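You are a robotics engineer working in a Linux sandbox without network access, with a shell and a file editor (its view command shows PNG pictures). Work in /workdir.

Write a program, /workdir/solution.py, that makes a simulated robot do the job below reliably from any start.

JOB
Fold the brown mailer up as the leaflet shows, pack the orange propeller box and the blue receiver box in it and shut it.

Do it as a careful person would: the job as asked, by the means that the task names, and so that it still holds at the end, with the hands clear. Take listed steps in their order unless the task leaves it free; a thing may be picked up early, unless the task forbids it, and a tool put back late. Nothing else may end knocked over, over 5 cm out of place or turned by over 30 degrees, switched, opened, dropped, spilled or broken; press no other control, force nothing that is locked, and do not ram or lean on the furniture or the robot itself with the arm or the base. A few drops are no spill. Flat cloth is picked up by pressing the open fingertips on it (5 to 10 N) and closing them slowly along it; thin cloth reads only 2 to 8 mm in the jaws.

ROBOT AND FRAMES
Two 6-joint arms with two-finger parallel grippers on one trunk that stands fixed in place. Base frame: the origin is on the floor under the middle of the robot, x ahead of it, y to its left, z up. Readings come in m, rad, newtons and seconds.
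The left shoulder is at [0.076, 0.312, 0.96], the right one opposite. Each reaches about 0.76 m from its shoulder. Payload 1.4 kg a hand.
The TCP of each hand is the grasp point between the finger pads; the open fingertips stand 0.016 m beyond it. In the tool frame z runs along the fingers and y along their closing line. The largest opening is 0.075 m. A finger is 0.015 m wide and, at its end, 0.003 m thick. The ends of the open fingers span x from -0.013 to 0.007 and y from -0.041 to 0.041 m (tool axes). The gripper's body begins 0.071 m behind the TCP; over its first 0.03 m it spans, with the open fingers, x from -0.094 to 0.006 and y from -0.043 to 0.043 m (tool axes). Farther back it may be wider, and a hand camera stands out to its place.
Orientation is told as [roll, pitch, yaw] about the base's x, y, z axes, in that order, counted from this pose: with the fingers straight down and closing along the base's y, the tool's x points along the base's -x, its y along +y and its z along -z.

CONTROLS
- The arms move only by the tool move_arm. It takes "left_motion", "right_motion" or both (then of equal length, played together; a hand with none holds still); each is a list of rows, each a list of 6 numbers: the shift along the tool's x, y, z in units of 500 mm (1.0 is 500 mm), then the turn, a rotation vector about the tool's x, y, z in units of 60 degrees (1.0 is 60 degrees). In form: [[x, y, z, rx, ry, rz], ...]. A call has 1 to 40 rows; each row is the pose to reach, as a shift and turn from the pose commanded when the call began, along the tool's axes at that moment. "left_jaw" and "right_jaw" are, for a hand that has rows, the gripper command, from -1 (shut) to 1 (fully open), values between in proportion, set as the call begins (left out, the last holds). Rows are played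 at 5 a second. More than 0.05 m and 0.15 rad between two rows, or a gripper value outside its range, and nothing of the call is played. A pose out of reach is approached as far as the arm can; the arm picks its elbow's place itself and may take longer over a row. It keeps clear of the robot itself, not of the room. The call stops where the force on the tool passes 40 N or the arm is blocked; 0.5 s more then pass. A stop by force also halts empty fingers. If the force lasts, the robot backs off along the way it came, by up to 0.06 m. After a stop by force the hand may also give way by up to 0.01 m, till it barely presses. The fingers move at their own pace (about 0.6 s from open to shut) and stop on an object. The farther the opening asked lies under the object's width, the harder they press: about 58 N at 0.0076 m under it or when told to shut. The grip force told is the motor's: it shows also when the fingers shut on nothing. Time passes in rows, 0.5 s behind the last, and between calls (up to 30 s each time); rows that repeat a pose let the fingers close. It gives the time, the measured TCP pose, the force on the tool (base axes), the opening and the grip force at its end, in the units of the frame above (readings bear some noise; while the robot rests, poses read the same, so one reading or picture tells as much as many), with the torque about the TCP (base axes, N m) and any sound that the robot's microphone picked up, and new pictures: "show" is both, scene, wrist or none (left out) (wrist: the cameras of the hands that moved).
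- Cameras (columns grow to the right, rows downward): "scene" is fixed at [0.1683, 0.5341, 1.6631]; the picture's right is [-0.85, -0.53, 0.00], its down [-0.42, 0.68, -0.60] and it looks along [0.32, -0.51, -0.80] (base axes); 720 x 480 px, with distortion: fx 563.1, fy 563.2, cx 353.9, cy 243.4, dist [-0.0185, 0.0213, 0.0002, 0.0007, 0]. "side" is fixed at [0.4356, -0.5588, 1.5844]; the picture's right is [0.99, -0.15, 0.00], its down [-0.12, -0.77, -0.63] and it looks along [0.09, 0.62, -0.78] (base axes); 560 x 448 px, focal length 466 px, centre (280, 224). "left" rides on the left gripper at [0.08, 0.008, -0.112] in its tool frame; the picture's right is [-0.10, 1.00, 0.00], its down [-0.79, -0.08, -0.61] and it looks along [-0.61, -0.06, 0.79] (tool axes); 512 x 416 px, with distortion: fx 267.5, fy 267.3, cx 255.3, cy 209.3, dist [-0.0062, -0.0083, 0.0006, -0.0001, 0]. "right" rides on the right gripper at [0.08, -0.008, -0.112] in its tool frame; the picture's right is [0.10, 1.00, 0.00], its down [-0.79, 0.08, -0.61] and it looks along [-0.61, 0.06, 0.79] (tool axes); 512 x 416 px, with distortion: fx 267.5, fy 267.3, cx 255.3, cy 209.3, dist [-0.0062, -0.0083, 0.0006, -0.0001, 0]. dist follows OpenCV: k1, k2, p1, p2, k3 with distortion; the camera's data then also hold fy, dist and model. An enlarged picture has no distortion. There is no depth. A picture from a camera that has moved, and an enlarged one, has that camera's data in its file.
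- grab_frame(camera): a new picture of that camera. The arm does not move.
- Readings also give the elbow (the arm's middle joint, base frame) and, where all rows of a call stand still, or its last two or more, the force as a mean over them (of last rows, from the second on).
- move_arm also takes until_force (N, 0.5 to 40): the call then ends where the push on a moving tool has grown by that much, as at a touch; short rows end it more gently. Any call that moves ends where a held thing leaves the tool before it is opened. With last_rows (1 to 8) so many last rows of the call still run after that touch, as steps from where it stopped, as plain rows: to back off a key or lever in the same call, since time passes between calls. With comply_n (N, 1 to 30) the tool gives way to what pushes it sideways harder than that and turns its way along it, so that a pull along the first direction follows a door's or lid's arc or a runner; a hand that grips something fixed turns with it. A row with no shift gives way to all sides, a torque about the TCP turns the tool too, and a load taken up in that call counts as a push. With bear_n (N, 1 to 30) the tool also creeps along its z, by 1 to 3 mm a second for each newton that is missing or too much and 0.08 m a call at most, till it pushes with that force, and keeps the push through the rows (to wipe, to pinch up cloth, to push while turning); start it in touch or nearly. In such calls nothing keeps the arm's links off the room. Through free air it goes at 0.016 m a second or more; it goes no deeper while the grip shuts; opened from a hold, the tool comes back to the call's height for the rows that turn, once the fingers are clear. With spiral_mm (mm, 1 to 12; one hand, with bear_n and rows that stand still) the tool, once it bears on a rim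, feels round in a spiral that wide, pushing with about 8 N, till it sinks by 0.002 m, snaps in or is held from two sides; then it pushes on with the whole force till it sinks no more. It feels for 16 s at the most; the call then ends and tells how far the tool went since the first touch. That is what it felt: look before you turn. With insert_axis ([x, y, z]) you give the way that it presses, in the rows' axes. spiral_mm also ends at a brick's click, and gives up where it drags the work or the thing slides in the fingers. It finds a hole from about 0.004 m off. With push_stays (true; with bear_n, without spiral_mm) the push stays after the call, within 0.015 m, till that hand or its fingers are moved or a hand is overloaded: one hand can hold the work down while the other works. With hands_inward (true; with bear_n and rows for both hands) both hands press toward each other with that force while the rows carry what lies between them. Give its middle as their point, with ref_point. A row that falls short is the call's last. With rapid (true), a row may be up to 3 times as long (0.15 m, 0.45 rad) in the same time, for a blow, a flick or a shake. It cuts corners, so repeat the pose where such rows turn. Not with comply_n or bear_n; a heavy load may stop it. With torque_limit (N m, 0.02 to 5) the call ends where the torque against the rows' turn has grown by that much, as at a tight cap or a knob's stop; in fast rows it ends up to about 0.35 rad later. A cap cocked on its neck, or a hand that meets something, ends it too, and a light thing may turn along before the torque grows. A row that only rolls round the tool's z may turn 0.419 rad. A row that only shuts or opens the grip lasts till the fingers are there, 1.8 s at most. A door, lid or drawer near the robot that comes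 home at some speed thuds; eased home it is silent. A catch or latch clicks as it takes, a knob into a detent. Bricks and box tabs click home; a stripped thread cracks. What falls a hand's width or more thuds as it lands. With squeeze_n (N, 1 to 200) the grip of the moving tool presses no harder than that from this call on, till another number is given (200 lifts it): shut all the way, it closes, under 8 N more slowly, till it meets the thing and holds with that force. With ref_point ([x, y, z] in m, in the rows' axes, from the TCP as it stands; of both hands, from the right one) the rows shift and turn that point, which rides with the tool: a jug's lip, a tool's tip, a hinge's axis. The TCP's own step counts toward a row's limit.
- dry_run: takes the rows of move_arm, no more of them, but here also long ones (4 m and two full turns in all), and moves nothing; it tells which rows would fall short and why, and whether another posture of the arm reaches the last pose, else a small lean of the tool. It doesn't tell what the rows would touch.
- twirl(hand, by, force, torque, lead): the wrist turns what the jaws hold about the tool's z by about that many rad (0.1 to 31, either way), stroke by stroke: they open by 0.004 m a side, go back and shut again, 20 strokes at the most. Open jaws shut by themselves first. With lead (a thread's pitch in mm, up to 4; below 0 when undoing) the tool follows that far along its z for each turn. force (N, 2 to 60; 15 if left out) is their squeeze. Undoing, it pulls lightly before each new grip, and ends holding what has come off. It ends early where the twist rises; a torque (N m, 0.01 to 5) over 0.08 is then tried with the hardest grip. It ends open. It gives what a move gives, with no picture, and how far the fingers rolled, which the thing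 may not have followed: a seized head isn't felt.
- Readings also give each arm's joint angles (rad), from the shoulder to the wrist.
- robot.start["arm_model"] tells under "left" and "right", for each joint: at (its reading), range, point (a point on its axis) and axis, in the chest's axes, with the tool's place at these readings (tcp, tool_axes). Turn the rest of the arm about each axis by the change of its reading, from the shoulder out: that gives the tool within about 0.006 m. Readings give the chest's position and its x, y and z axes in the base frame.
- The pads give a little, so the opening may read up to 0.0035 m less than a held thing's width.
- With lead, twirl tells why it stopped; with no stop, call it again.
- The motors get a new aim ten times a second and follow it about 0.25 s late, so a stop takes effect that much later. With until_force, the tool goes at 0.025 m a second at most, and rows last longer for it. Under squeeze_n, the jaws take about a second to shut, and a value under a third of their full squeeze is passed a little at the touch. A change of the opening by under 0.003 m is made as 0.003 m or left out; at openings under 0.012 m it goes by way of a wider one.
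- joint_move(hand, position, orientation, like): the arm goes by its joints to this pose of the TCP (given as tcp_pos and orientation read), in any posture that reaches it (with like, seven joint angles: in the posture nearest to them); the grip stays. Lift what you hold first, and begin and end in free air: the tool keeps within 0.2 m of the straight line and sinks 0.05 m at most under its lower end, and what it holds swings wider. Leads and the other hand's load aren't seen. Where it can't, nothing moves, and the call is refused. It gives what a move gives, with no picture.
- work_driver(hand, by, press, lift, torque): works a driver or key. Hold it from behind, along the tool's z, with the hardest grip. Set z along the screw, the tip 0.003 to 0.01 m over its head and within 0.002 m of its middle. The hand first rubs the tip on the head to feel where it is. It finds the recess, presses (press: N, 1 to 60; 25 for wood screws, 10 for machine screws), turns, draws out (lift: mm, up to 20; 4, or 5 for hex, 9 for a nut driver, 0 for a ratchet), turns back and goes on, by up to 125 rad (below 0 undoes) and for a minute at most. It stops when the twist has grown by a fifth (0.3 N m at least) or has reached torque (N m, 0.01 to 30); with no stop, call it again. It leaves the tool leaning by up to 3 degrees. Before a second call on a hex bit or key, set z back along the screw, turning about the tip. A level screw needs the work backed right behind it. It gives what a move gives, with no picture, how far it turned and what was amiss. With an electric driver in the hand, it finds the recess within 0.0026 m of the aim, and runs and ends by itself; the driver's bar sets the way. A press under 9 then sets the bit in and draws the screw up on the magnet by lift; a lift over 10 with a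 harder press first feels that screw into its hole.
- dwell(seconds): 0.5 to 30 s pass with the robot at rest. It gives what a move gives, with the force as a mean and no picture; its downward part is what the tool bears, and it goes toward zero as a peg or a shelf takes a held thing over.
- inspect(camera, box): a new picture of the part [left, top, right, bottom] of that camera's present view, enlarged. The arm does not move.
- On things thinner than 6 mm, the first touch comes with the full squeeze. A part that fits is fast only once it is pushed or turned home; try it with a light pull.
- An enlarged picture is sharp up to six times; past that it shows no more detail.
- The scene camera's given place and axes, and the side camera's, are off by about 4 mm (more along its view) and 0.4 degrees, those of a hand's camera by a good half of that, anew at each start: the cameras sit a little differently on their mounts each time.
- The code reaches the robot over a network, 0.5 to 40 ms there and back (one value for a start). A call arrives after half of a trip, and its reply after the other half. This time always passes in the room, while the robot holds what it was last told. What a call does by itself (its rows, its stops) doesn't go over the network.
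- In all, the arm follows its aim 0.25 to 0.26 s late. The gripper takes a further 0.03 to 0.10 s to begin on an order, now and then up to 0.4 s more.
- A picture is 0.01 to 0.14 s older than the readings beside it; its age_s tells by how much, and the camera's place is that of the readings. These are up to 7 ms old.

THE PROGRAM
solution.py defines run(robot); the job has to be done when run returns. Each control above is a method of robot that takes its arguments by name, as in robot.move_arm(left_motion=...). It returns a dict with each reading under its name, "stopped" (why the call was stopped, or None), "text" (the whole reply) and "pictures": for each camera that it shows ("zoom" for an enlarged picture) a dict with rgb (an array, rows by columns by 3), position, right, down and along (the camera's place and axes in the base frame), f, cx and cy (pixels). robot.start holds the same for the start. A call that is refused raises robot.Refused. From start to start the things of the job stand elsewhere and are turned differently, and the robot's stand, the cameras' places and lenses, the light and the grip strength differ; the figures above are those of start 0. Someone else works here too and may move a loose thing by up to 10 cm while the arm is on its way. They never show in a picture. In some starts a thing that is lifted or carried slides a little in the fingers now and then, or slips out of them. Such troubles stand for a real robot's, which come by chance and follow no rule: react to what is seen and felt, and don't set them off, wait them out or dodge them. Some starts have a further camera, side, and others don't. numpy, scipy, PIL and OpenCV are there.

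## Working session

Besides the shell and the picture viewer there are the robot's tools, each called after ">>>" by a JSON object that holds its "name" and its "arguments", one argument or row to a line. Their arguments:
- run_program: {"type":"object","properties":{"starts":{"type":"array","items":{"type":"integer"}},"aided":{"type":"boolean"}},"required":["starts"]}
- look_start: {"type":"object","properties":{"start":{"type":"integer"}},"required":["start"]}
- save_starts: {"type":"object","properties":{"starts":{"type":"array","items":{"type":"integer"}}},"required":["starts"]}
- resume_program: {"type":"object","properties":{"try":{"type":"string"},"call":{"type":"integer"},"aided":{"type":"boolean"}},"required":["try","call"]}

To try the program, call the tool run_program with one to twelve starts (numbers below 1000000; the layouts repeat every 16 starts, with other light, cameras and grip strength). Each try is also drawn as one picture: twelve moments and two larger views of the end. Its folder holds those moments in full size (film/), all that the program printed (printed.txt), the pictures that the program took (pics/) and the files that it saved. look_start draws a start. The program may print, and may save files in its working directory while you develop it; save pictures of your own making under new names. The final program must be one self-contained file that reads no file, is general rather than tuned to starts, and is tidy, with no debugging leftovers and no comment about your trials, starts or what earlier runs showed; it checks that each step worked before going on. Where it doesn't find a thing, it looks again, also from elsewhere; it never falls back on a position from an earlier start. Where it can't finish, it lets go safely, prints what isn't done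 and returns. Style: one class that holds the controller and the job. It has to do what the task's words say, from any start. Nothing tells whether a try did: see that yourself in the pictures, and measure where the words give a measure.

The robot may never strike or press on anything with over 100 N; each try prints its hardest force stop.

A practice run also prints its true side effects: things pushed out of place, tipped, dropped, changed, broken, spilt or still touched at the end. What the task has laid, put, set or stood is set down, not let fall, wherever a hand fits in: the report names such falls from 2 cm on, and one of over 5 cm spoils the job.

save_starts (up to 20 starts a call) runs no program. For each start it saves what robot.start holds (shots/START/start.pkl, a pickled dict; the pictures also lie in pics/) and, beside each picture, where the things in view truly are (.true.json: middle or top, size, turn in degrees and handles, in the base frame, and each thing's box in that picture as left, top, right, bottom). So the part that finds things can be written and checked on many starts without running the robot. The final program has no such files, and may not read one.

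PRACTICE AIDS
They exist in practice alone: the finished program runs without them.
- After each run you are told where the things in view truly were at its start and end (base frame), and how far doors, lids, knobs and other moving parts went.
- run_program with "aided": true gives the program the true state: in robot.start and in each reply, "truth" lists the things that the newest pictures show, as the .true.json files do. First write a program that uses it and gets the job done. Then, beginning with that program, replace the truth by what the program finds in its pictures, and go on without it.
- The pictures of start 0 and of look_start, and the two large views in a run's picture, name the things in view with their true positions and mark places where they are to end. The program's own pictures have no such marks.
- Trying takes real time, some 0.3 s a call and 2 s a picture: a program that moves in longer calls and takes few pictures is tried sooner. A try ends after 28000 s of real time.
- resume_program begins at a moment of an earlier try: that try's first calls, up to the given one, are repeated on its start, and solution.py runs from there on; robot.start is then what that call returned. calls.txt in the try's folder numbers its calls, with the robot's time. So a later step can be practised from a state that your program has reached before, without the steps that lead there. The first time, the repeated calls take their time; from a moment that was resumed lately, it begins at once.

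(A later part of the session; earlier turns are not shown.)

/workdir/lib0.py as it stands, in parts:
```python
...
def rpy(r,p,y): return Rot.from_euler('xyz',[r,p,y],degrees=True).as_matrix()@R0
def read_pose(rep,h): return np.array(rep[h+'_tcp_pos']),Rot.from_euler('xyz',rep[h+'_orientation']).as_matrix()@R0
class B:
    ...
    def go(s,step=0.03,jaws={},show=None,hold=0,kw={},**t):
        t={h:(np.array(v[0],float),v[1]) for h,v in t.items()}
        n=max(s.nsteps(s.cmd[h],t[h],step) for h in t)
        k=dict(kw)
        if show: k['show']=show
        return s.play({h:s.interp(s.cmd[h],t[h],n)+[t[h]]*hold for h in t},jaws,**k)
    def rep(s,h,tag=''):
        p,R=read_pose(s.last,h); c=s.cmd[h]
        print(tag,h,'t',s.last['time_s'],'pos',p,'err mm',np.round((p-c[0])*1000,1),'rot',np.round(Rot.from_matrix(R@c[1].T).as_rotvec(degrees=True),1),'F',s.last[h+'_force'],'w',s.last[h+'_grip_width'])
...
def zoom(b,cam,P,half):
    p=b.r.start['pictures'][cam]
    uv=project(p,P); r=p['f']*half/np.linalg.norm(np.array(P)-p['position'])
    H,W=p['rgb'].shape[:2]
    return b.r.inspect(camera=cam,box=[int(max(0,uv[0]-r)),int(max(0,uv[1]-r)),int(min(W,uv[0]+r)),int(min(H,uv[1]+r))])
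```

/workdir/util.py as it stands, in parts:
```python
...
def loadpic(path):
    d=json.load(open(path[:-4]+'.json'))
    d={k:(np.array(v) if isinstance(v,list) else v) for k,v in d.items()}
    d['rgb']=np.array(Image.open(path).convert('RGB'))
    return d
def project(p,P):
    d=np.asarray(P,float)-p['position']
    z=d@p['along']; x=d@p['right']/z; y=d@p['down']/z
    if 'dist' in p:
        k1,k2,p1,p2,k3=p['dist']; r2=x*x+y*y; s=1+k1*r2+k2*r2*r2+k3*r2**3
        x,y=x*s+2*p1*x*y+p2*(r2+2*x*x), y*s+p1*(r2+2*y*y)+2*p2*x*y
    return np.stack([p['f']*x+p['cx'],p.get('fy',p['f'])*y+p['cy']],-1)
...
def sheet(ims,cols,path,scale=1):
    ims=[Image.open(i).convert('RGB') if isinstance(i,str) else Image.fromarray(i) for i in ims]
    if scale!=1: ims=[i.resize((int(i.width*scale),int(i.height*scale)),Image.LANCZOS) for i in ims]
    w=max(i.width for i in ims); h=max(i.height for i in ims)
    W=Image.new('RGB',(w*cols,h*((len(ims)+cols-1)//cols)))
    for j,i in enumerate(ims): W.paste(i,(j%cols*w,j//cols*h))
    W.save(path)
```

>>> {"name": "run_program", "arguments": {
  "starts": [2],
  "aided": true
}}

```text
start 2: the program ran to its end; ended at 24 s after 19 calls; force stops 0; side effects: none; picture: runs/003_start2/film.png
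truly, at the start (base frame, m): brown mailer middle [0.392, -0.06, 0.741], turned -84.0 degrees; orange propeller box middle [0.579, 0.179, 0.748], turned 143.0 degrees; brown mailer inside top [0.396, -0.06, 0.742], turned -84.0 degrees; blue receiver box middle [0.53, -0.328, 0.748], turned -76.0 degrees; arm middle [0.406, 0.555, 0.763], turned -140.0 degrees; gold thumb nut middle [0.459, 0.546, 0.768], turned -90.0 degrees; top deck middle [0.459, 0.6, 0.766], turned -90.0 degrees; carbon bottom plate middle [0.459, 0.6, 0.754], turned -90.0 degrees; scrap tray middle [0.469, 0.345, 0.755], turned -90.0 degrees; arm middle [0.512, 0.555, 0.763], turned -40.0 degrees; arm middle [0.406, 0.645, 0.763], turned 140.0 degrees; gold thumb nut middle [0.459, 0.654, 0.768], turned -90.0 degrees; quadcopter motor middle [0.334, -0.57, 0.754], turned 30.0 degrees; quadcopter motor middle [0.334, -0.635, 0.754], turned -50.0 degrees; yellow flight battery middle [0.409, -0.565, 0.75], turned -78.0 degrees; arm middle [0.512, 0.645, 0.763], turned 40.0 degrees
truly, at the end (base frame, m): brown mailer middle [0.392, -0.06, 0.741], turned -84.0 degrees; orange propeller box middle [0.579, 0.179, 0.748], turned 143.0 degrees; brown mailer inside top [0.396, -0.06, 0.742], turned -84.0 degrees; blue receiver box middle [0.53, -0.328, 0.748], turned -76.0 degrees; brown mailer left back ear middle [0.458, 0.053, 0.741], turned to 0.0 degrees (shut 90.0, open 0.0); brown mailer left outer wall middle [0.38, 0.054, 0.741], turned to -0.0 degrees (shut 90.0, open 0.0); brown mailer left wall top middle [0.376, 0.084, 0.741], turned to -0.0 degrees (shut 90.0, open 0.0); brown mailer left inner wall middle [0.373, 0.114, 0.741], turned to -0.0 degrees (shut 90.0, open 0.0);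 brown mailer left front ear middle [0.303, 0.037, 0.741], turned to -0.0 degrees (shut 90.0, open 0.0); brown mailer left lid wing middle [0.54, 0.055, 0.741], turned to 0.0 degrees (shut 90.0, open 0.0); brown mailer back wall middle [0.471, -0.052, 0.741], turned to -0.0 degrees (shut 90.0, open 0.0); brown mailer lid middle [0.549, -0.043, 0.741], turned to -0.0 degrees (shut 90.0, open 0.0); brown mailer front wall middle [0.313, -0.069, 0.741], turned to 0.0 degrees (shut 90.0, open 0.0); brown mailer tuck flap middle [0.624, -0.035, 0.741], turned to -0.0 degrees (shut 90.0, open 0.0); brown mailer right back ear middle [0.48, -0.157, 0.741], turned to 0.0 degrees (shut 90.0, open 0.0); brown mailer right outer wall middle [0.404, -0.174, 0.741], turned to -0.0 degrees (shut 90.0, open 0.0)
truly, parts that move: brown mailer left back ear turns from 90 (shut) to 0 (open) degrees: 0 at the start, 0 to 0 on the way, 0 at the end; brown mailer left outer wall turns from 90 (shut) to 0 (open) degrees: -0 at the start, -0 to -0 on the way, -0 at the end; brown mailer left wall top turns from 90 (shut) to 0 (open) degrees: -0 at the start, -0 to -0 on the way, -0 at the end; brown mailer left inner wall turns from 90 (shut) to 0 (open) degrees: -0 at the start, -0 to -0 on the way, -0 at the end; brown mailer left lid wing turns from 90 (shut) to 0 (open) degrees: 0 at the start, 0 to 0 on the way, 0 at the end; brown mailer back wall turns from 90 (shut) to 0 (open) degrees: -0 at the start, -0 to -0 on the way, -0 at the end; brown mailer left front ear turns from 90 (shut) to 0 (open) degrees: -0 at the start, -0 to -0 on the way, -0 at the end; brown mailer lid turns from 90 (shut) to 0 (open) degrees: -0 at the start, -0 to -0 on the way, -0 at the end
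scene [ 0.7463 -0.7655  1.4258] [-0.394   0.6627 -0.6369]
side [-0.1172  1.2941  1.9125] [ 0.3052 -0.749  -0.5881]
 left t 4.4 pos [0.4206 0.0503 0.862 ] err mm [0.6 0.3 2. ] rot [-0.3 -0.2 -0.1] F [-1.8, 1.1, 1.2] w 0.0749
 left t 6.4 pos [0.4208 0.051  0.8621] err mm [0.8 1.  2.1] rot [-0.1  0.2 -0.2] F [-1.4, 0.5, -0.8] w 0.0
 left t 11.4 pos [0.4195 0.0504 0.8589] err mm [-0.5  0.4 -1.1] rot [0.2 0.5 0.2] F [1.1, -1.1, 0.3] w 0.0749
 left t 13.4 pos [0.4201 0.0505 0.8601] err mm [0.1 0.5 0.1] rot [ 0.1  0.2 -0. ] F [1.3, -0.1, 0.5] w 0.0
 left t 18.8 pos [0.4197 0.0508 0.8587] err mm [-0.3  0.8 -1.3] rot [ 0.1  0.1 -0. ] F [0.8, -0.5, 0.2] w 0.0745
 left t 23.8 pos [0.4204 0.0506 0.8598] err mm [ 0.4  0.6 -0.2] rot [-0.   0.4  0.2] F [2.3, -0.9, -1.2] w 0.0376
time_s: 23.8
left_tcp_pos: [0.4204, 0.0506, 0.8598]
left_orientation: [-0.01, -0.873, -1.559]
left_force: [2.3, -0.9, -1.2]
left_mean force: [1.99, -0.39, -0.35]
left_moment: [-0.03, -0.02, -0.02]
left_grip_width: 0.0376
left_finger_force: 0.0
left_joint angles: [0.394, 0.48, 0.0, 1.855, 0.379, 0.784, -0.99]
left_elbow: [0.1912, 0.245, 1.1941]
right_tcp_pos: [0.2359, -0.489, 1.002]
right_orientation: [-0.01, 0.002, -0.002]
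right_force: [-0.5, -0.4, -0.1]
right_mean force: [-0.05, -0.1, -0.09]
right_moment: [0.01, 0.0, 0.0]
right_grip_width: 0.0749
right_finger_force: 0.0
right_joint angles: [-0.705, 0.065, 0.0, 1.672, 1.4, 1.58, -0.703]
right_elbow: [0.088, -0.324, 1.223]
left joints allow a turn about the tool's z of: [1.047, -3.142]
chest position: [0.0001, 0.0001, 0.9599]
chest axes: [[1.0, 0.0, 0.0], [0.0, 1.0, 0.0], [0.0, 0.0, 1.0]]
dict_keys(['stopped', 'text', 'time_s', 'left_tcp_pos', 'left_orientation', 'left_force', 'left_mean force', 'left_moment', 'left_grip_width', 'left_finger_force', 'left_joint angles', 'left_elbow', 'right_tcp_pos', 'right_orientation', 'right_force', 'right_mean force', 'right_moment', 'right_grip_width', 'right_finger_force', 'right_joint angles', 'right_elbow', "left joints allow a turn about the tool's z of", 'chest position', 'chest axes', 'truth', 'pictures'])
left hand would fall short: row 2, 3 (row 2: joint 6 at its end (1 is at the shoulder); short by 0.069 m and 0.0 rad; no clear posture reaches the last pose from here)
wall 17.515758991241455
```

```bash
cd /workdir; ls runs/003_start2/pics | grep png | tr '\n' ' '; python3 -c "
from util import *
fs=sorted(glob.glob('runs/003_start2/pics/*zoom.png'))
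sheet(fs[0::2],2,'v/a.png');sheet(fs[1::2],2,'v/b.png');sheet(sorted(glob.glob('runs/003_start2/pics/*left.png'))[1:],3,'v/c.png')
"
```

```text
000_left.png 000_right.png 000_scene.png 000_side.png 001_left.png 002_zoom.png 003_zoom.png 004_left.png 006_zoom.png 007_zoom.png 008_left.png 010_zoom.png 011_zoom.png 012_left.png 013_zoom.png 014_zoom.png 015_left.png 017_zoom.png 018_zoom.png 019_left.png 020_zoom.png 022_zoom.png 
```

View /workdir/v/a.png

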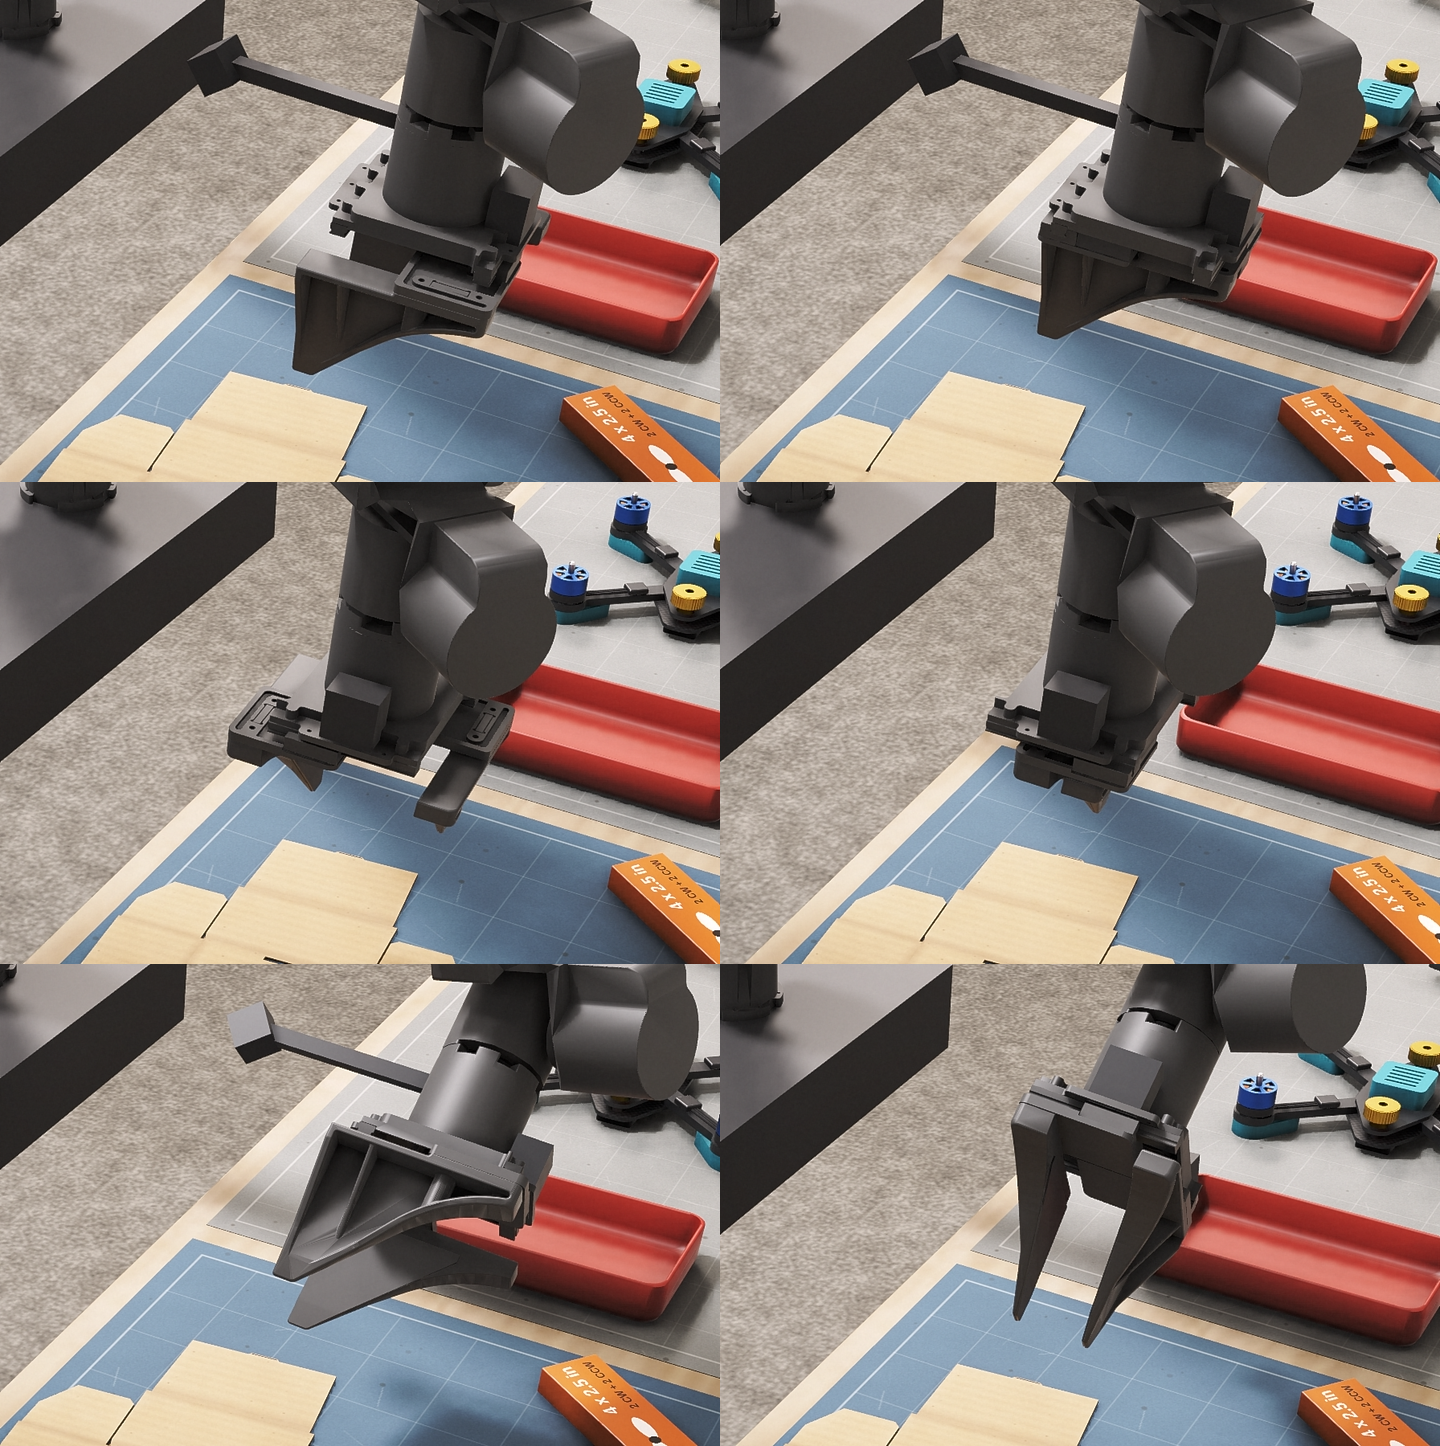

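View /workdir/v/c.png

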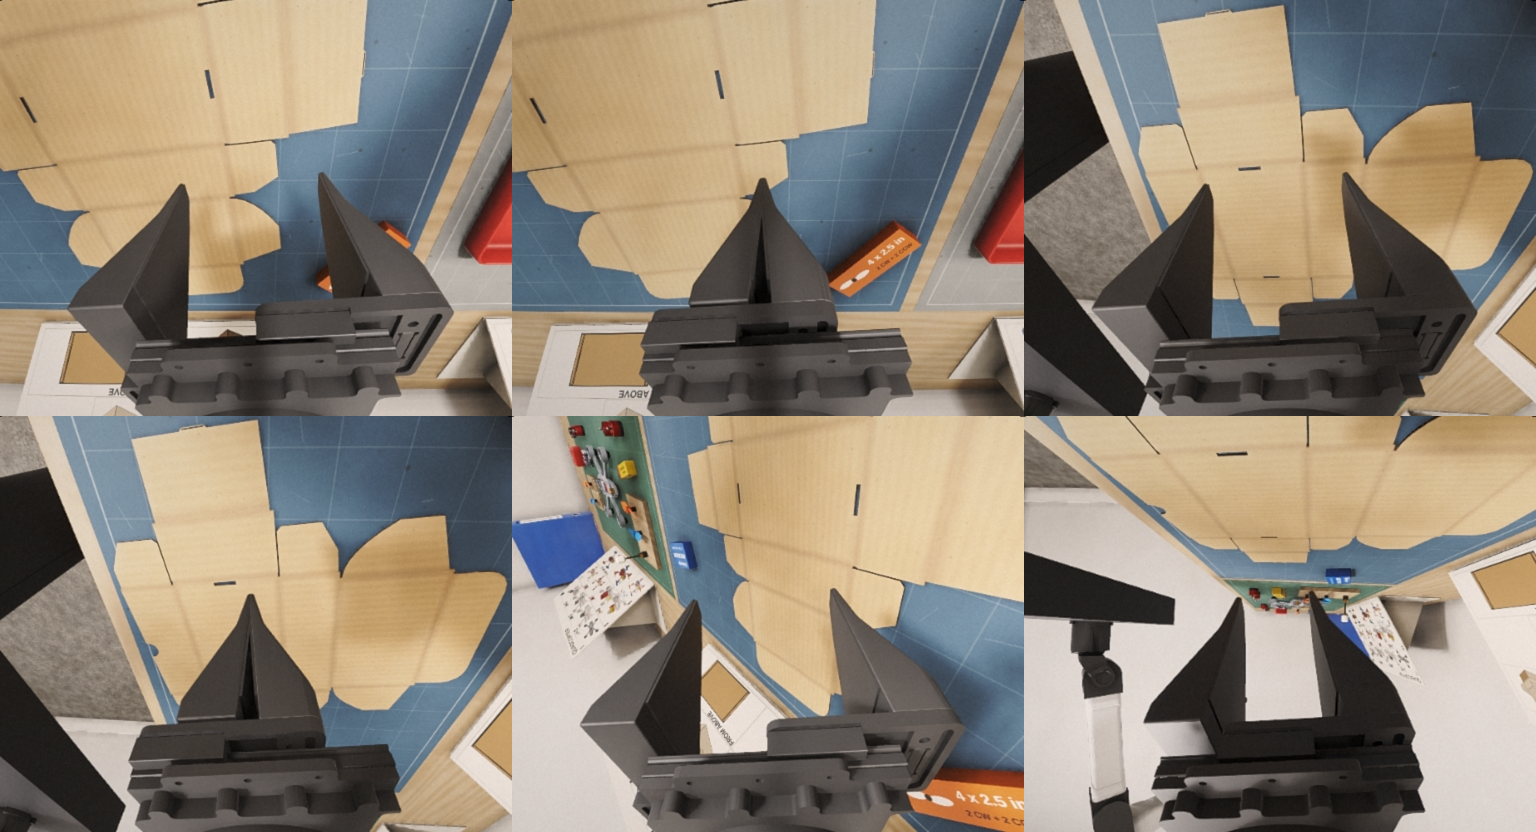

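```bash
cd /workdir; cat > fit.py <<'E'
from util import *
from scipy.spatial.transform import Rotation as Rot
from scipy.optimize import least_squares
from scipy.ndimage import map_coordinates
HALF=[(0,-97.8),(5.2,-99.2),(9.1,-103),(10.5,-108.2),(84,-108.2),(84,-107),(106,-106),(130.5,-91.5),(130.5,-57),(127,-53),(131,-52),(143.5,-52),(143.5,-49.3),(203.6,-46.3),(203.6,46.3),(143.5,49.3),(143.5,52),(131,52),(127,53),(130.5,57),(130.5,91.5),(106,106),(84,107),(84,110.5),(92,114),(100,120),(110,130),(120,142.5),(127,154),(127,187),(78,204.5),(78,208.5),(74,208.5),(74,238),(72.3,247),(67.5,254),(60.5,259),(52,260.5)]
OUT=np.array(HALF+[(-x,y) for x,y in HALF[::-1][:-1]],float)/1000
def samples(poly,step=0.005,minlen=0.008):
    P=[];T=[]
    for a,b in zip(poly,np.roll(poly,-1,0)):
        L=np.linalg.norm(b-a)
        if L<minlen: continue
        n=max(1,int(L/step))
        for k in range(n): P.append(a+(b-a)*(0.15+0.7*(k+.5)/n if L<0.03 else (0.003+(L-0.006)*(k+.5)/n)/L)); T.append((b-a)/L)
    return np.array(P),np.array(T)
def warm(rgb):
    f=rgb.astype(np.float32); return (f[...,0]-f[...,2])/(f.sum(-1)+30)
def moved(p,x):
    R=Rot.from_rotvec(x[3:]).as_matrix(); q=dict(p)
    q['position']=p['position']+x[:3]
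    for k in('right','down','along'): q[k]=R@p[k]
    return q
def edges(p,P,T,rng,W,Lin):
    uv=project(p,P); t=project(p,P+T*1e-3)-uv; t/=np.linalg.norm(t,axis=1)[:,None]
    n=np.c_[-t[:,1],t[:,0]]  # outward
    s=np.arange(-rng-3,rng+3.1,0.5)
    Q=uv[:,None]+n[:,None]*s[None,:,None]
    w=map_coordinates(W,[Q[...,1],Q[...,0]],order=1,cval=np.nan)
    l=map_coordinates(Lin,[Q[...,1],Q[...,0]],order=1,cval=np.nan)
    g=np.nan_to_num(l[:,:-2]-l[:,2:])[:,5:-5]
    ok=(w[:,:-12]>0.07)&(w[:,12:]<-0.03)
    g=np.where(ok,g,0); k=g.argmax(1); good=g.max(1)>4
    d=np.zeros(len(P))
    for i in np.where(good)[0]:
        a=max(0,k[i]-3); gg=np.maximum(g[i,a:k[i]+4],0); d[i]=(gg*s[6:-6][a:k[i]+4]).sum()/gg.sum()
    return uv+n*d[:,None],n,good
def fitcam(p,o,yaw,rngs=(25,12,6,3)):
    P2,T2=samples(OUT); c,s=np.cos(yaw),np.sin(yaw); R=np.array([[c,-s],[s,c]])
    P=np.c_[P2@R.T+o[:2],np.full(len(P2),0.7415)]; T=np.c_[T2@R.T,np.zeros(len(P2))]
    W=warm(p['rgb']); Lin=p['rgb'][...,0].astype(np.float32); x=np.zeros(6)
    for r in rngs:
        E,n,g=edges(moved(p,x),P,T,r,W,Lin)
        f=lambda x:np.r_[((project(moved(p,x),P[g])-E[g])*n[g]).sum(1),x[:3]/0.02,x[3:]/0.1]
        x=least_squares(f,x,loss='soft_l1' if r>6 else 'cauchy',f_scale=max(.5,r/6),x_scale=0.01).x
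    res=f(x)[:-6]
    return x,g,res,P2
if __name__=='__main__':
    np.set_printoptions(precision=1,suppress=True,linewidth=200)
    log=pickle.load(open('runs/003_start2/log.pkl','rb'))
    for f,l in zip(sorted(glob.glob('runs/003_start2/pics/*left.png'))[1:],log):
        p=loadpic(f); x,g,res,_=fitcam(p,np.array([0.392,-0.06]),np.radians(-84))
        tcp=np.array(l['left_tcp_pos']); d=p['position']+x[:3]+Rot.from_rotvec(x[3:]).apply(tcp-p['position'])-tcp
        print(f[-12:],x[:3]*1000,np.degrees(x[3:]),g.sum(),round(np.median(abs(res)),2),'tcp err',d*1000)
    for c in ('scene','side'):
        p=loadpic(f'runs/003_start2/pics/000_{c}.png'); x,g,res,_=fitcam(p,np.array([0.392,-0.06]),np.radians(-84));print(c,x[:3]*1000,np.degrees(x[3:]),g.sum(),round(np.median(abs(res)),2))
E
python3 fit.py
```

```text
001_left.png [5.2 3.2 6.8] [-0.1  3.6  4.8] 130 0.11 tcp err [-1.4  9.3  2.1]
004_left.png [5.  3.8 6.4] [-0.1  3.5  4.8] 102 0.14 tcp err [-1.5  9.9  1.8]
008_left.png [ 2.2 16.2 -1.2] [0.5 3.5 4.9] 189 0.16 tcp err [ 2.1 16.4 -1.3]
012_left.png [ 1.8 15.6 -1.4] [0.4 3.5 4.8] 206 0.15 tcp err [ 1.7 15.7 -1.4]
015_left.png [ 3.7  8.  12. ] [-0.7  6.4  2.4] 152 0.13 tcp err [-0.3 10.4  4.5]
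019_left.png [-3.6 15.4 -5. ] [-0.5  6.3  2.6] 164 0.17 tcp err [ 1.6 15.1 -3.2]
scene [ 0.9 -4.1 -4. ] [-0.1  0.   0.1] 267 0.13
side [ 2.  -2.8  0.8] [  7.9 -19.7 -16.9] 9 0.4
```

```bash
cd /workdir; cat >> lib0.py <<'E'
JJ=[0,1,3,4,5,6]
def rotm(a,t):
    K=np.array([[0,-a[2],a[1]],[a[2],0,-a[0]],[-a[1],a[0],0]]); return np.eye(3)+np.sin(t)*K+(1-np.cos(t))*K@K
class Arm:
    def __init__(s,m,chest=(0,0,0.96)):
        s.at=np.array(m['at'])[JJ]; s.rng=np.array(m['range'])[JJ]; s.pt=np.array(m['point'])[JJ]+chest
        s.ax=np.array(m['axis'])[JJ]; s.ax/=np.linalg.norm(s.ax,axis=1)[:,None]
        s.tcp=np.array(m['tcp'])+chest; s.R=Rot.from_matrix(np.array(m['tool_axes']).T).as_matrix()
    def fk(s,q,full=False):
        R=np.eye(3); t=np.zeros(3); pts=[]; axs=[]
        for i in range(6):
            pts.append(R@s.pt[i]+t); axs.append(R@s.ax[i])
            Q=rotm(s.ax[i],q[i]-s.at[i]); t=t+R@(s.pt[i]-Q@s.pt[i]); R=R@Q
        if full: return R@s.tcp+t,R@s.R,np.array(pts),np.array(axs)
        return R@s.tcp+t,R@s.R
    def ik(s,p,R,q0=None,it=60,lim=True):
        q=np.array(s.at if q0 is None else q0,float)
        for _ in range(it):
            a,A,pts,axs=s.fk(q,True)
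            e=np.r_[p-a,0.2*Rot.from_matrix(R@A.T).as_rotvec()]
            if np.linalg.norm(e)<1e-5: break
            J=np.r_[np.cross(axs,a-pts).T,0.2*axs.T]
            d=np.linalg.solve(J.T@J+1e-5*np.eye(6),J.T@e); q=q+d*min(1,0.4/abs(d).max())
            if lim: q=np.clip(q,s.rng[:,0],s.rng[:,1])
        return q,np.linalg.norm(e)
    def margin(s,q): return np.minimum(q-s.rng[:,0],s.rng[:,1]-q).min()
def joints(rep,h): return np.array(rep[h+'_joint angles'])[JJ]
def things(rep): return {t['name'].replace('brown mailer ',''):t for t in rep['truth']}
E
cat > e2.py <<'E'
def run(robot):
    b=B(robot); rs=np.random.RandomState(1)
    m=things(robot.start)['brown mailer']; o=np.array(m['centre'])
    log=[]
    home={'left':([0.3,0.45,1.0],rpy(0,0,0)),'right':([0.3,-0.45,1.0],rpy(0,0,0))}
    b.go(step=0.045,**home)
    for h,sg in (('left',1),('right',-1)):
        A=Arm(robot.start['arm_model'][h]); n=0
        while n<20:
            yaw=-sg*rs.uniform(-30,130); R=rpy(rs.uniform(-40,40),rs.uniform(-35,40),yaw)
            look=R@[-0.35,0,0.93]; c=o+[rs.uniform(-.06,.08),rs.uniform(-.12,.12),0]; p=c-look*rs.uniform(0.1,0.2)
            q,e=A.ik(p,R)
            if e>1e-3 or A.margin(q)<0.15 or p[2]<0.83 or look[2]>-0.7 or p[0]>0.5: continue
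            r=b.go(step=0.045,hold=3,show='wrist',jaws={h:-1},**{h:(p,R)}); n+=1
            d={k:v for k,v in r.items() if k!='pictures'}; d['pic']=r['pictures'][h]; d['h']=h; d['cmd']=(p,R); log.append(d)
        b.go(step=0.045,**home)
    pickle.dump((robot.start['arm_model'],m,log),open('log.pkl','wb'))
E
cat lib0.py e2.py > solution.py
```

```text
(no output)
```

>>> {"name": "run_program", "arguments": {
  "starts": [2,10,15],
  "aided": true
}}

```text
start 2: the program ran to its end; ended at 122 s after 43 calls; force stops 0; side effects: none; picture: runs/004_start2/film.png
truly, at the start (base frame, m): brown mailer middle [0.392, -0.06, 0.741], turned -84.0 degrees; orange propeller box middle [0.579, 0.179, 0.748], turned 143.0 degrees; brown mailer inside top [0.396, -0.06, 0.742], turned -84.0 degrees; blue receiver box middle [0.53, -0.328, 0.748], turned -76.0 degrees; arm middle [0.406, 0.555, 0.763], turned -140.0 degrees; gold thumb nut middle [0.459, 0.546, 0.768], turned -90.0 degrees; top deck middle [0.459, 0.6, 0.766], turned -90.0 degrees; carbon bottom plate middle [0.459, 0.6, 0.754], turned -90.0 degrees; scrap tray middle [0.469, 0.345, 0.755], turned -90.0 degrees; arm middle [0.512, 0.555, 0.763], turned -40.0 degrees; arm middle [0.406, 0.645, 0.763], turned 140.0 degrees; gold thumb nut middle [0.459, 0.654, 0.768], turned -90.0 degrees; quadcopter motor middle [0.334, -0.57, 0.754], turned 30.0 degrees; quadcopter motor middle [0.334, -0.635, 0.754], turned -50.0 degrees; yellow flight battery middle [0.409, -0.565, 0.75], turned -78.0 degrees; arm middle [0.512, 0.645, 0.763], turned 40.0 degrees
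truly, at the end (base frame, m): brown mailer middle [0.392, -0.06, 0.741], turned -84.0 degrees; orange propeller box middle [0.579, 0.179, 0.748], turned 143.0 degrees; brown mailer inside top [0.396, -0.06, 0.742], turned -84.0 degrees; blue receiver box middle [0.53, -0.328, 0.748], turned -76.0 degrees; scrap tray middle [0.469, 0.345, 0.755], turned -90.0 degrees; quadcopter motor middle [0.334, -0.57, 0.754], turned 30.0 degrees; yellow flight battery middle [0.409, -0.565, 0.75], turned -78.0 degrees; brown mailer left inner wall middle [0.373, 0.114, 0.741], turned to -0.0 degrees (shut 90.0, open 0.0); quadcopter motor middle [0.334, -0.635, 0.754], turned -50.0 degrees; brown mailer left wall top middle [0.376, 0.084, 0.741], turned to -0.0 degrees (shut 90.0, open 0.0); orange propeller middle [0.489, -0.565, 0.768], turned -95.0 degrees; brown mailer left outer wall middle [0.38, 0.054, 0.741], turned to 0.0 degrees (shut 90.0, open 0.0); brown mailer left back ear middle [0.458, 0.053, 0.741], turned to 0.0 degrees (shut 90.0, open 0.0); gold thumb nut middle [0.459, 0.546, 0.768], turned -90.0 degrees; arm middle [0.406, 0.555, 0.763], turned -140.0 degrees; brown mailer right inner wall middle [0.41, -0.235, 0.741], turned to -0.0 degrees (shut 90.0, open 0.0)
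truly, parts that move: brown mailer front wall turns from 90 (shut) to 0 (open) degrees: 0 at the start, 0 to 0 on the way, -0 at the end; brown mailer left front ear turns from 90 (shut) to 0 (open) degrees: -0 at the start, -0 to -0 on the way, 0 at the end; brown mailer left outer wall turns from 90 (shut) to 0 (open) degrees: -0 at the start, -0 to -0 on the way, 0 at the end; brown mailer left wall top turns from 90 (shut) to 0 (open) degrees: -0 at the start, -0 to -0 on the way, -0 at the end; brown mailer back wall turns from 90 (shut) to 0 (open) degrees: -0 at the start, -0 to -0 on the way, 0 at the end; brown mailer right front ear turns from 90 (shut) to 0 (open) degrees: -0 at the start, -0 to -0 on the way, -0 at the end; brown mailer left back ear turns from 90 (shut) to 0 (open) degrees: 0 at the start, 0 to 0 on the way, 0 at the end; brown mailer right outer wall turns from 90 (shut) to 0 (open) degrees: -0 at the start, -0 to -0 on the way, 0 at the end

start 10: the program ran to its end; ended at 121 s after 43 calls; force stops 0; side effects: none; picture: runs/004_start10/film.png
truly, at the start (base frame, m): brown mailer middle [0.472, -0.019, 0.741], turned -93.0 degrees; orange propeller box middle [0.538, 0.252, 0.748], turned 76.0 degrees; brown mailer inside top [0.476, -0.019, 0.742], turned -93.0 degrees; blue receiver box middle [0.565, -0.236, 0.748], turned -60.0 degrees; quadcopter motor middle [0.384, -0.485, 0.754], turned -50.0 degrees; quadcopter motor middle [0.384, -0.42, 0.754], turned 30.0 degrees; yellow flight battery middle [0.459, -0.415, 0.75], turned -78.0 degrees; scrap tray middle [0.519, 0.495, 0.755], turned -90.0 degrees; arm middle [0.456, 0.705, 0.763], turned -140.0 degrees; orange propeller middle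 [0.539, -0.415, 0.768], turned -95.0 degrees; quadcopter frame middle [0.519, -0.656, 0.76], turned -90.0 degrees; gold thumb nut middle [0.509, 0.696, 0.768], turned -90.0 degrees; blue propeller middle [0.594, -0.415, 0.768], turned -92.0 degrees; top deck middle [0.509, 0.75, 0.766], turned -90.0 degrees; carbon bottom plate middle [0.509, 0.75, 0.754], turned -90.0 degrees; long peg board middle [0.594, -0.415, 0.755], turned -90.0 degrees
truly, at the end (base frame, m): brown mailer middle [0.472, -0.019, 0.741], turned -93.0 degrees; orange propeller box middle [0.538, 0.252, 0.748], turned 76.0 degrees; brown mailer inside top [0.476, -0.019, 0.742], turned -93.0 degrees; blue receiver box middle [0.565, -0.236, 0.748], turned -60.0 degrees; brown mailer left back ear middle [0.555, 0.082, 0.741], turned to 0.0 degrees (shut 90.0, open 0.0); brown mailer left outer wall middle [0.478, 0.096, 0.741], turned to -0.0 degrees (shut 90.0, open 0.0); brown mailer left wall top middle [0.48, 0.126, 0.741], turned to -0.0 degrees (shut 90.0, open 0.0); brown mailer back wall middle [0.551, -0.023, 0.741], turned to -0.0 degrees (shut 90.0, open 0.0); brown mailer left lid wing middle [0.636, 0.071, 0.741], turned to 0.0 degrees (shut 90.0, open 0.0); quadcopter motor middle [0.384, -0.42, 0.754], turned 30.0 degrees; brown mailer left inner wall middle [0.481, 0.156, 0.741], turned to -0.0 degrees (shut 90.0, open 0.0); brown mailer lid middle [0.629, -0.028, 0.741], turned to -0.0 degrees (shut 90.0, open 0.0); brown mailer left front ear middle [0.4, 0.091, 0.741], turned to -0.0 degrees (shut 90.0, open 0.0); quadcopter motor middle [0.384, -0.485, 0.754], turned -50.0 degrees; brown mailer front wall middle [0.393, -0.014, 0.741], turned to 0.0 degrees (shut 90.0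, open 0.0); brown mailer tuck flap middle [0.704, -0.032, 0.741], turned to -0.0 degrees (shut 90.0, open 0.0)
truly, parts that move: brown mailer right inner wall turns from 90 (shut) to 0 (open) degrees: -0 at the start, -0 to -0 on the way, -0 at the end; brown mailer front wall turns from 90 (shut) to 0 (open) degrees: 0 at the start, 0 to 0 on the way, 0 at the end; brown mailer left front ear turns from 90 (shut) to 0 (open) degrees: -0 at the start, -0 to -0 on the way, -0 at the end; brown mailer left outer wall turns from 90 (shut) to 0 (open) degrees: -0 at the start, -0 to -0 on the way, -0 at the end; brown mailer right front ear turns from 90 (shut) to 0 (open) degrees: -0 at the start, -0 to -0 on the way, -0 at the end; brown mailer back wall turns from 90 (shut) to 0 (open) degrees: -0 at the start, -0 to -0 on the way, -0 at the end; brown mailer left wall top turns from 90 (shut) to 0 (open) degrees: -0 at the start, -0 to -0 on the way, -0 at the end; brown mailer right outer wall turns from 90 (shut) to 0 (open) degrees: -0 at the start, -0 to -0 on the way, -0 at the end

start 15: the program ran to its end; ended at 108 s after 43 calls; force stops 0; side effects: none; picture: runs/004_start15/film.png
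truly, at the start (base frame, m): brown mailer middle [0.451, 0.067, 0.741], turned -89.0 degrees; orange propeller box middle [0.656, 0.296, 0.748], turned -115.0 degrees; brown mailer inside top [0.455, 0.067, 0.742], turned -89.0 degrees; blue receiver box middle [0.52, -0.239, 0.748], turned 134.0 degrees; brown mailer right front ear middle [0.375, -0.04, 0.741], turned to -0.0 degrees (shut 90.0, open 0.0); brown mailer front wall middle [0.372, 0.065, 0.741], turned to 0.0 degrees (shut 90.0, open 0.0); brown mailer right outer wall middle [0.453, -0.048, 0.741], turned to -0.0 degrees (shut 90.0, open 0.0); brown mailer right wall top middle [0.454, -0.078, 0.741], turned to -0.0 degrees (shut 90.0, open 0.0); brown mailer right inner wall middle [0.455, -0.108, 0.741], turned to -0.0 degrees (shut 90.0, open 0.0); arm middle [0.456, 0.655, 0.763], turned -140.0 degrees; scrap tray middle [0.519, 0.445, 0.755], turned -90.0 degrees; brown mailer left front ear middle [0.371, 0.171, 0.741], turned to -0.0 degrees (shut 90.0, open 0.0); brown mailer right back ear middle [0.531, -0.037, 0.741], turned to 0.0 degrees (shut 90.0, open 0.0); brown mailer left inner wall middle [0.447, 0.242, 0.741], turned to -0.0 degrees (shut 90.0, open 0.0); brown mailer back wall middle [0.531, 0.069, 0.741], turned to -0.0 degrees (shut 90.0, open 0.0); brown mailer left outer wall middle [0.448, 0.181, 0.741], turned to -0.0 degrees (shut 90.0, open 0.0)
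truly, at the end (base frame, m): brown mailer middle [0.451, 0.067, 0.741], turned -89.0 degrees; orange propeller box middle [0.656, 0.296, 0.748], turned -115.0 degrees; brown mailer inside top [0.455, 0.067, 0.742], turned -89.0 degrees; blue receiver box middle [0.52, -0.239, 0.748], turned 134.0 degrees; brown mailer right front ear middle [0.375, -0.04, 0.741], turned to -0.0 degrees (shut 90.0, open 0.0); brown mailer right outer wall middle [0.453, -0.048, 0.741], turned to -0.0 degrees (shut 90.0, open 0.0); brown mailer right wall top middle [0.454, -0.078, 0.741], turned to -0.0 degrees (shut 90.0, open 0.0); brown mailer right inner wall middle [0.455, -0.108, 0.741], turned to -0.0 degrees (shut 90.0, open 0.0); brown mailer front wall middle [0.372, 0.065, 0.741], turned to 0.0 degrees (shut 90.0, open 0.0); brown mailer right back ear middle [0.531, -0.037, 0.741], turned to 0.0 degrees (shut 90.0, open 0.0); brown mailer back wall middle [0.531, 0.069, 0.741], turned to -0.0 degrees (shut 90.0, open 0.0); scrap tray middle [0.519, 0.445, 0.755], turned -90.0 degrees; arm middle [0.456, 0.655, 0.763], turned -140.0 degrees; brown mailer right lid wing middle [0.612, -0.028, 0.741], turned to 0.0 degrees (shut 90.0, open 0.0); brown mailer left front ear middle [0.371, 0.171, 0.741], turned to -0.0 degrees (shut 90.0, open 0.0); brown mailer left outer wall middle [0.448, 0.181, 0.741], turned to -0.0 degrees (shut 90.0, open 0.0)
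truly, parts that move: brown mailer right front ear turns from 90 (shut) to 0 (open) degrees: -0 at the start, -0 to -0 on the way, -0 at the end; brown mailer front wall turns from 90 (shut) to 0 (open) degrees: 0 at the start, 0 to 0 on the way, 0 at the end; brown mailer right outer wall turns from 90 (shut) to 0 (open) degrees: -0 at the start, -0 to -0 on the way, -0 at the end; brown mailer right wall top turns from 90 (shut) to 0 (open) degrees: -0 at the start, -0 to -0 on the way, -0 at the end; brown mailer right inner wall turns from 90 (shut) to 0 (open) degrees: -0 at the start, -0 to -0 on the way, -0 at the end; brown mailer left front ear turns from 90 (shut) to 0 (open) degrees: -0 at the start, -0 to -0 on the way, -0 at the end; brown mailer right back ear turns from 90 (shut) to 0 (open) degrees: 0 at the start, 0 to 0 on the way, 0 at the end; brown mailer left inner wall turns from 90 (shut) to 0 (open) degrees: -0 at the start, -0 to -0 on the way, -0 at the end
```

```bash
cd /workdir; cat > cal1.py <<'E'
from fit import *
from lib0 import Arm,joints,read_pose
np.set_printoptions(precision=1,suppress=True,linewidth=200)
def coarse(p,o,yaw):
    P2,T2=samples(OUT,0.01); c,s=np.cos(yaw),np.sin(yaw); R=np.array([[c,-s],[s,c]]); N=np.c_[T2[:,1],-T2[:,0]]
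    W=np.clip(cv2.GaussianBlur(warm(p['rgb']),(0,0),3),-.08,.08)
    f=lambda d:np.c_[(P2+N*d)@R.T+o[:2],np.full(len(P2),0.7415)]
    best=(-1,None)
    g=np.radians(np.arange(-10,10.1,1.25))
    for rz in np.radians(np.arange(-10,11,2.5)):
      for rx in g:
        for ry in g:
            x=np.r_[0,0,0,p['right']*rx+p['down']*ry+p['along']*rz]; q=moved(p,x)
            a,b=project(q,f(-.006)),project(q,f(.006))
            v=map_coordinates(W,a.T[::-1],order=0,cval=np.nan)-map_coordinates(W,b.T[::-1],order=0,cval=np.nan)
            sc=np.nansum(v)
            if sc>best[0]: best=(sc,x)
    return best[1]
out={}
for st in (2,10,15):
    am,m,log=pickle.load(open(f'runs/004_start{st}/log.pkl','rb'))
    for l in log:
        h=l['h']; A=Arm(am[h]); p=l['pic']; o=np.array(m['centre']); yaw=np.radians(m['yaw'])
        p2=moved(p,coarse(p,o,yaw)); x,g,res,_=fitcam(p2,o,yaw,(16,10,6,3)); p3=moved(p2,x)
        tcp,R=read_pose(l,h); q=joints(l,h); a,Ra=A.fk(q)
        C=lambda p:np.c_[p['right'],p['down'],p['along']]
        D=Rot.from_matrix(C(p3)@C(p).T).as_matrix(); t=p3['position']+D@(tcp-p['position'])
        qt,e=A.ik(t,D@R,q,lim=False)
        l['true']=(t,D@R); l['ok']=g.sum()>50 and np.median(abs(res))<0.25 and np.mean(abs(res)<1)>.9; l['fitpic']={k:v for k,v in p3.items() if k!='rgb'}
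        if st==2: print(st,h,g.sum(),round(np.median(abs(res)),2),'fk',(a-tcp)*1000,'dp',(t-tcp)*1000,'dq',np.degrees(qt-q),'q',np.degrees(q).round())
    out[st]=(am,m,log)
pickle.dump(out,open('cal.pkl','wb'))
E
time python3 cal1.py
```

```text
2 left 226 0.16 fk [0.  0.3 0.2] dp [-1.3 13.6 -1.7] dq [-2.   0.3  0.2  2.8 -2.   2.4] q [46. 35. 80. 53. 85. 46.]
2 left 120 0.09 fk [-0.3 -0.5  0. ] dp [ 7.9 22.5 -8.8] dq [-2.7 -0.3  2.   1.3 -2.1  1.8] q [ 68.  59.  51.  62. 109. -43.]
2 left 170 0.12 fk [ 0.3 -0.3  0.5] dp [ 0.2 16.9 -3.8] dq [-2.6  1.4 -1.7  3.7 -2.2  1.9] q [ 39.  44.  71.  52.  90. -27.]
2 left 210 0.12 fk [ 0.1  0.  -0. ] dp [ 3.7 17.3 -8.8] dq [-3.7  0.4 -0.3  2.3 -3.3  0.9] q [ 51.  16. 129.   8. 108. -59.]
2 left 211 0.16 fk [-0.1  0.1 -0.1] dp [-4.  10.1 -0.4] dq [-2.   0.5 -0.4  3.  -2.   2.5] q [37. 24. 93. 53. 91. 34.]
2 left 123 0.2 fk [ 0.2  0.  -0.2] dp [ 8.6 20.4 -6.9] dq [-2.5 -0.6  1.9  1.3 -2.2  1.6] q [ 68.  67.  36.  74. 123. -37.]
2 left 209 0.12 fk [ 0.4 -0.   0. ] dp [-1.3 15.9 -4.4] dq [-3.   0.9 -0.6  3.3 -2.5  1.6] q [ 39.  20. 110.  28.  83. -12.]
2 left 110 0.19 fk [-0.4 -0.3 -0.2] dp [ 6.4 19.7 -5.7] dq [-2.8  1.3 -1.4  3.1 -1.8  2.1] q [ 57.  53.  61.  64.  95. -72.]
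2 left 85 0.1 fk [-0.1 -0.2 -0. ] dp [ 11.4  20.2 -11.5] dq [-2.7  0.   0.9  1.2 -2.7  1.2] q [ 64.  57.  66.  37. 125. -72.]
2 left 165 0.13 fk [0.3 0.2 0.3] dp [ 4.7 18.5 -4.3] dq [-2.5  0.9 -1.   2.6 -2.1  2. ] q [ 56.  76.  17.  87. 112. -30.]
2 left 99 0.18 fk [-0.3  0.1  0.5] dp [ 4.2 16.7 -3.1] dq [-2.5  1.7 -2.1  3.1 -1.7  2.2] q [ 55.  57.  54.  76.  99. -58.]
2 left 129 0.13 fk [-0.3 -0.4  0.7] dp [ 6.6 19.6 -9.4] dq [-2.5  0.9 -0.6  2.4 -2.2  2.2] q [ 58.  53.  49.  67. 103. -85.]
2 left 81 0.14 fk [ 0.4 -0.4  0.6] dp [ 11.6  17.5 -12.6] dq [-3.3  0.4 -0.1  2.6 -3.7  1.3] q [  63.   38.  118.  -12.  107. -117.]
2 left 124 0.19 fk [-0.3 -0.1 -0.4] dp [  9.1  17.2 -11.1] dq [-3.   0.9 -0.7  2.7 -2.9  1.6] q [  64.   27.  104.   29.  102. -118.]
2 left 154 0.23 fk [-0.5 -0.3  0.4] dp [ 6.5 17.5 -6.5] dq [-2.9  1.8 -2.6  3.7 -2.4  1.6] q [ 51.  43.  84.  47. 103. -95.]
2 left 165 0.21 fk [-0.5  0.1 -0.2] dp [  7.7  15.8 -10. ] dq [-3.   1.4 -1.8  3.2 -2.9  1.5] q [  53.   28.  112.   19.  105. -118.]
2 left 101 0.16 fk [-0.1 -0.1 -0.3] dp [ 4.7 21.  -5.2] dq [-2.8 -0.3  1.7  1.4 -2.   1.9] q [ 67.  49.  80.  47. 109.   1.]
2 left 74 0.19 fk [0.3 0.2 0.1] dp [ -2.   28.3 -13.6] dq [-2.4  5.5 -8.   7.7 -1.6  2.2] q [ 48.  81.  19.  79.  83. -84.]
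2 left 152 0.12 fk [ 0.  -0.2  0. ] dp [-1.7 15.1 -2.1] dq [-2.2  0.6 -0.3  3.  -1.9  2.2] q [45. 50. 77. 46. 93. 19.]
2 left 73 0.17 fk [-0.1 -0.1  0.1] dp [-1.2 26.4 -5.9] dq [-2.8 -1.6  5.8  0.2 -1.3  2.3] q [ 47.  81.  19.  83.  78. -43.]
2 right 127 0.18 fk [ 0.1 -0.3 -0.2] dp [ 8.3 -9.9  4. ] dq [-1.1  1.2 -2.4  3.3  1.4 -1.5] q [ 58.  46.  72.  60. 115. -71.]
2 right 123 0.25 fk [ 0.  -0.2  0.2] dp [  6.8 -11.1  -2.6] dq [-2.4  0.8 -1.4  3.  -0.2 -2.7] q [ 49.   1. 155. -10.  99. -84.]
2 right 204 0.11 fk [-0.2  0.  -0.3] dp [-2.7 -9.8 -0.9] dq [-1.4  1.4 -1.6  3.1  0.7 -1.9] q [  9.  -5. 137.  31.  73. -39.]
2 right 132 0.15 fk [-0.1  0.1 -0.3] dp [-4.5 -7.3  2.5] dq [-0.4  0.6 -1.7  3.7  1.2 -0.6] q [13. 32. 97. 47. 77. 26.]
2 right 112 0.14 fk [ 0.1 -0.   0.2] dp [-2.2 -5.5  5.7] dq [-0.3  1.4 -3.1  4.6  0.6 -0.3] q [ 27.  35.  91.  58. 100.  55.]
2 right 170 0.1 fk [-0.2 -0.3 -0.8] dp [  2.3 -11.7   3.9] dq [-0.7  1.2 -2.6  4.1  1.6 -1. ] q [45. 37. 69. 77. 83. 13.]
2 right 188 0.15 fk [ 0.3 -0.1  0.1] dp [  4.6 -10.5   4. ] dq [-1.1  1.1 -1.9  3.4  1.1 -1.9] q [ 48.  10. 111.  48. 104. -54.]
2 right 221 0.18 fk [ 0.1  0.1 -0.3] dp [-4.3 -9.6  1.4] dq [-0.7  0.7 -1.4  3.4  1.1 -1.2] q [ 16.  16. 106.  49.  76.  -4.]
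2 right 193 0.13 fk [-0.1 -0.3  0.1] dp [-2.  -9.8  1.2] dq [-0.6  0.8 -1.8  3.9  1.2 -0.9] q [29. 34. 86. 56. 69. 56.]
2 right 161 0.25 fk [ 0.3 -0.5 -0.1] dp [  0.9 -10.7   3.4] dq [-0.7  1.9 -3.8  4.6  1.3 -1.2] q [ 25.  51.  65.  66.  81. -27.]
2 right 111 0.18 fk [-0.1  0.1  0.1] dp [-0.7 -8.2  1.8] dq [-0.6  1.1 -2.2  4.2  1.6 -1.2] q [23. 35. 93. 58. 52. 18.]
2 right 174 0.12 fk [0.1 0.1 0.2] dp [-2.9 -6.3  2.7] dq [-0.4  0.9 -2.   3.7  1.2 -0.8] q [  6.  32. 100.  52.  60.  17.]
2 right 157 0.17 fk [-0.2  0.1 -0. ] dp [ 7.  -9.   4.7] dq [-1.   2.7 -5.   4.7  1.3 -1.3] q [ 43.  42.  63.  78.  99. -68.]
2 right 172 0.18 fk [ 0.  -0.5  0.3] dp [-0.9 -7.5  3.9] dq [-0.6  1.4 -2.4  3.6  1.3 -1.1] q [  4.  28. 102.  64.  61. -12.]
2 right 189 0.16 fk [ 0.3 -0.3  0.2] dp [  0.4 -12.8   1.1] dq [-1.5  0.5 -0.8  2.7  0.6 -2. ] q [ 38.  -2. 136.  28. 102. -26.]
2 right 183 0.16 fk [-0.2 -0.4 -0.5] dp [-3.7 -8.7  3. ] dq [-0.2  0.8 -1.8  3.6  1.1 -0.8] q [35. 36. 76. 68. 92. 52.]
2 right 174 0.16 fk [-0.3 -0.   0. ] dp [ 4.  -8.5  5.6] dq [-0.8  2.1 -4.1  4.3  1.4 -1.2] q [ 14.  35.  90.  71.  76. -57.]
2 right 134 0.23 fk [ 0.2 -0.2 -0.2] dp [-1.7 -9.1  2.7] dq [-0.6  1.2 -2.6  4.4  1.4 -0.9] q [16. 45. 81. 56. 63. 17.]
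2 right 202 0.12 fk [-0.3  0.3  0.4] dp [  0.6 -15.   -1.1] dq [-0.6  0.1  0.3  2.4  1.2 -1.2] q [ 63.  15. 112.  44. 108.  55.]
2 right 146 0.2 fk [-0.4  0.2 -0.4] dp [-1.1 -9.7  2.7] dq [-0.7  1.6 -3.4  4.8  1.5 -0.8] q [18. 43. 74. 62. 63. -6.]
real	0m42.454s
user	0m42.085s
sys	0m0.385s
```

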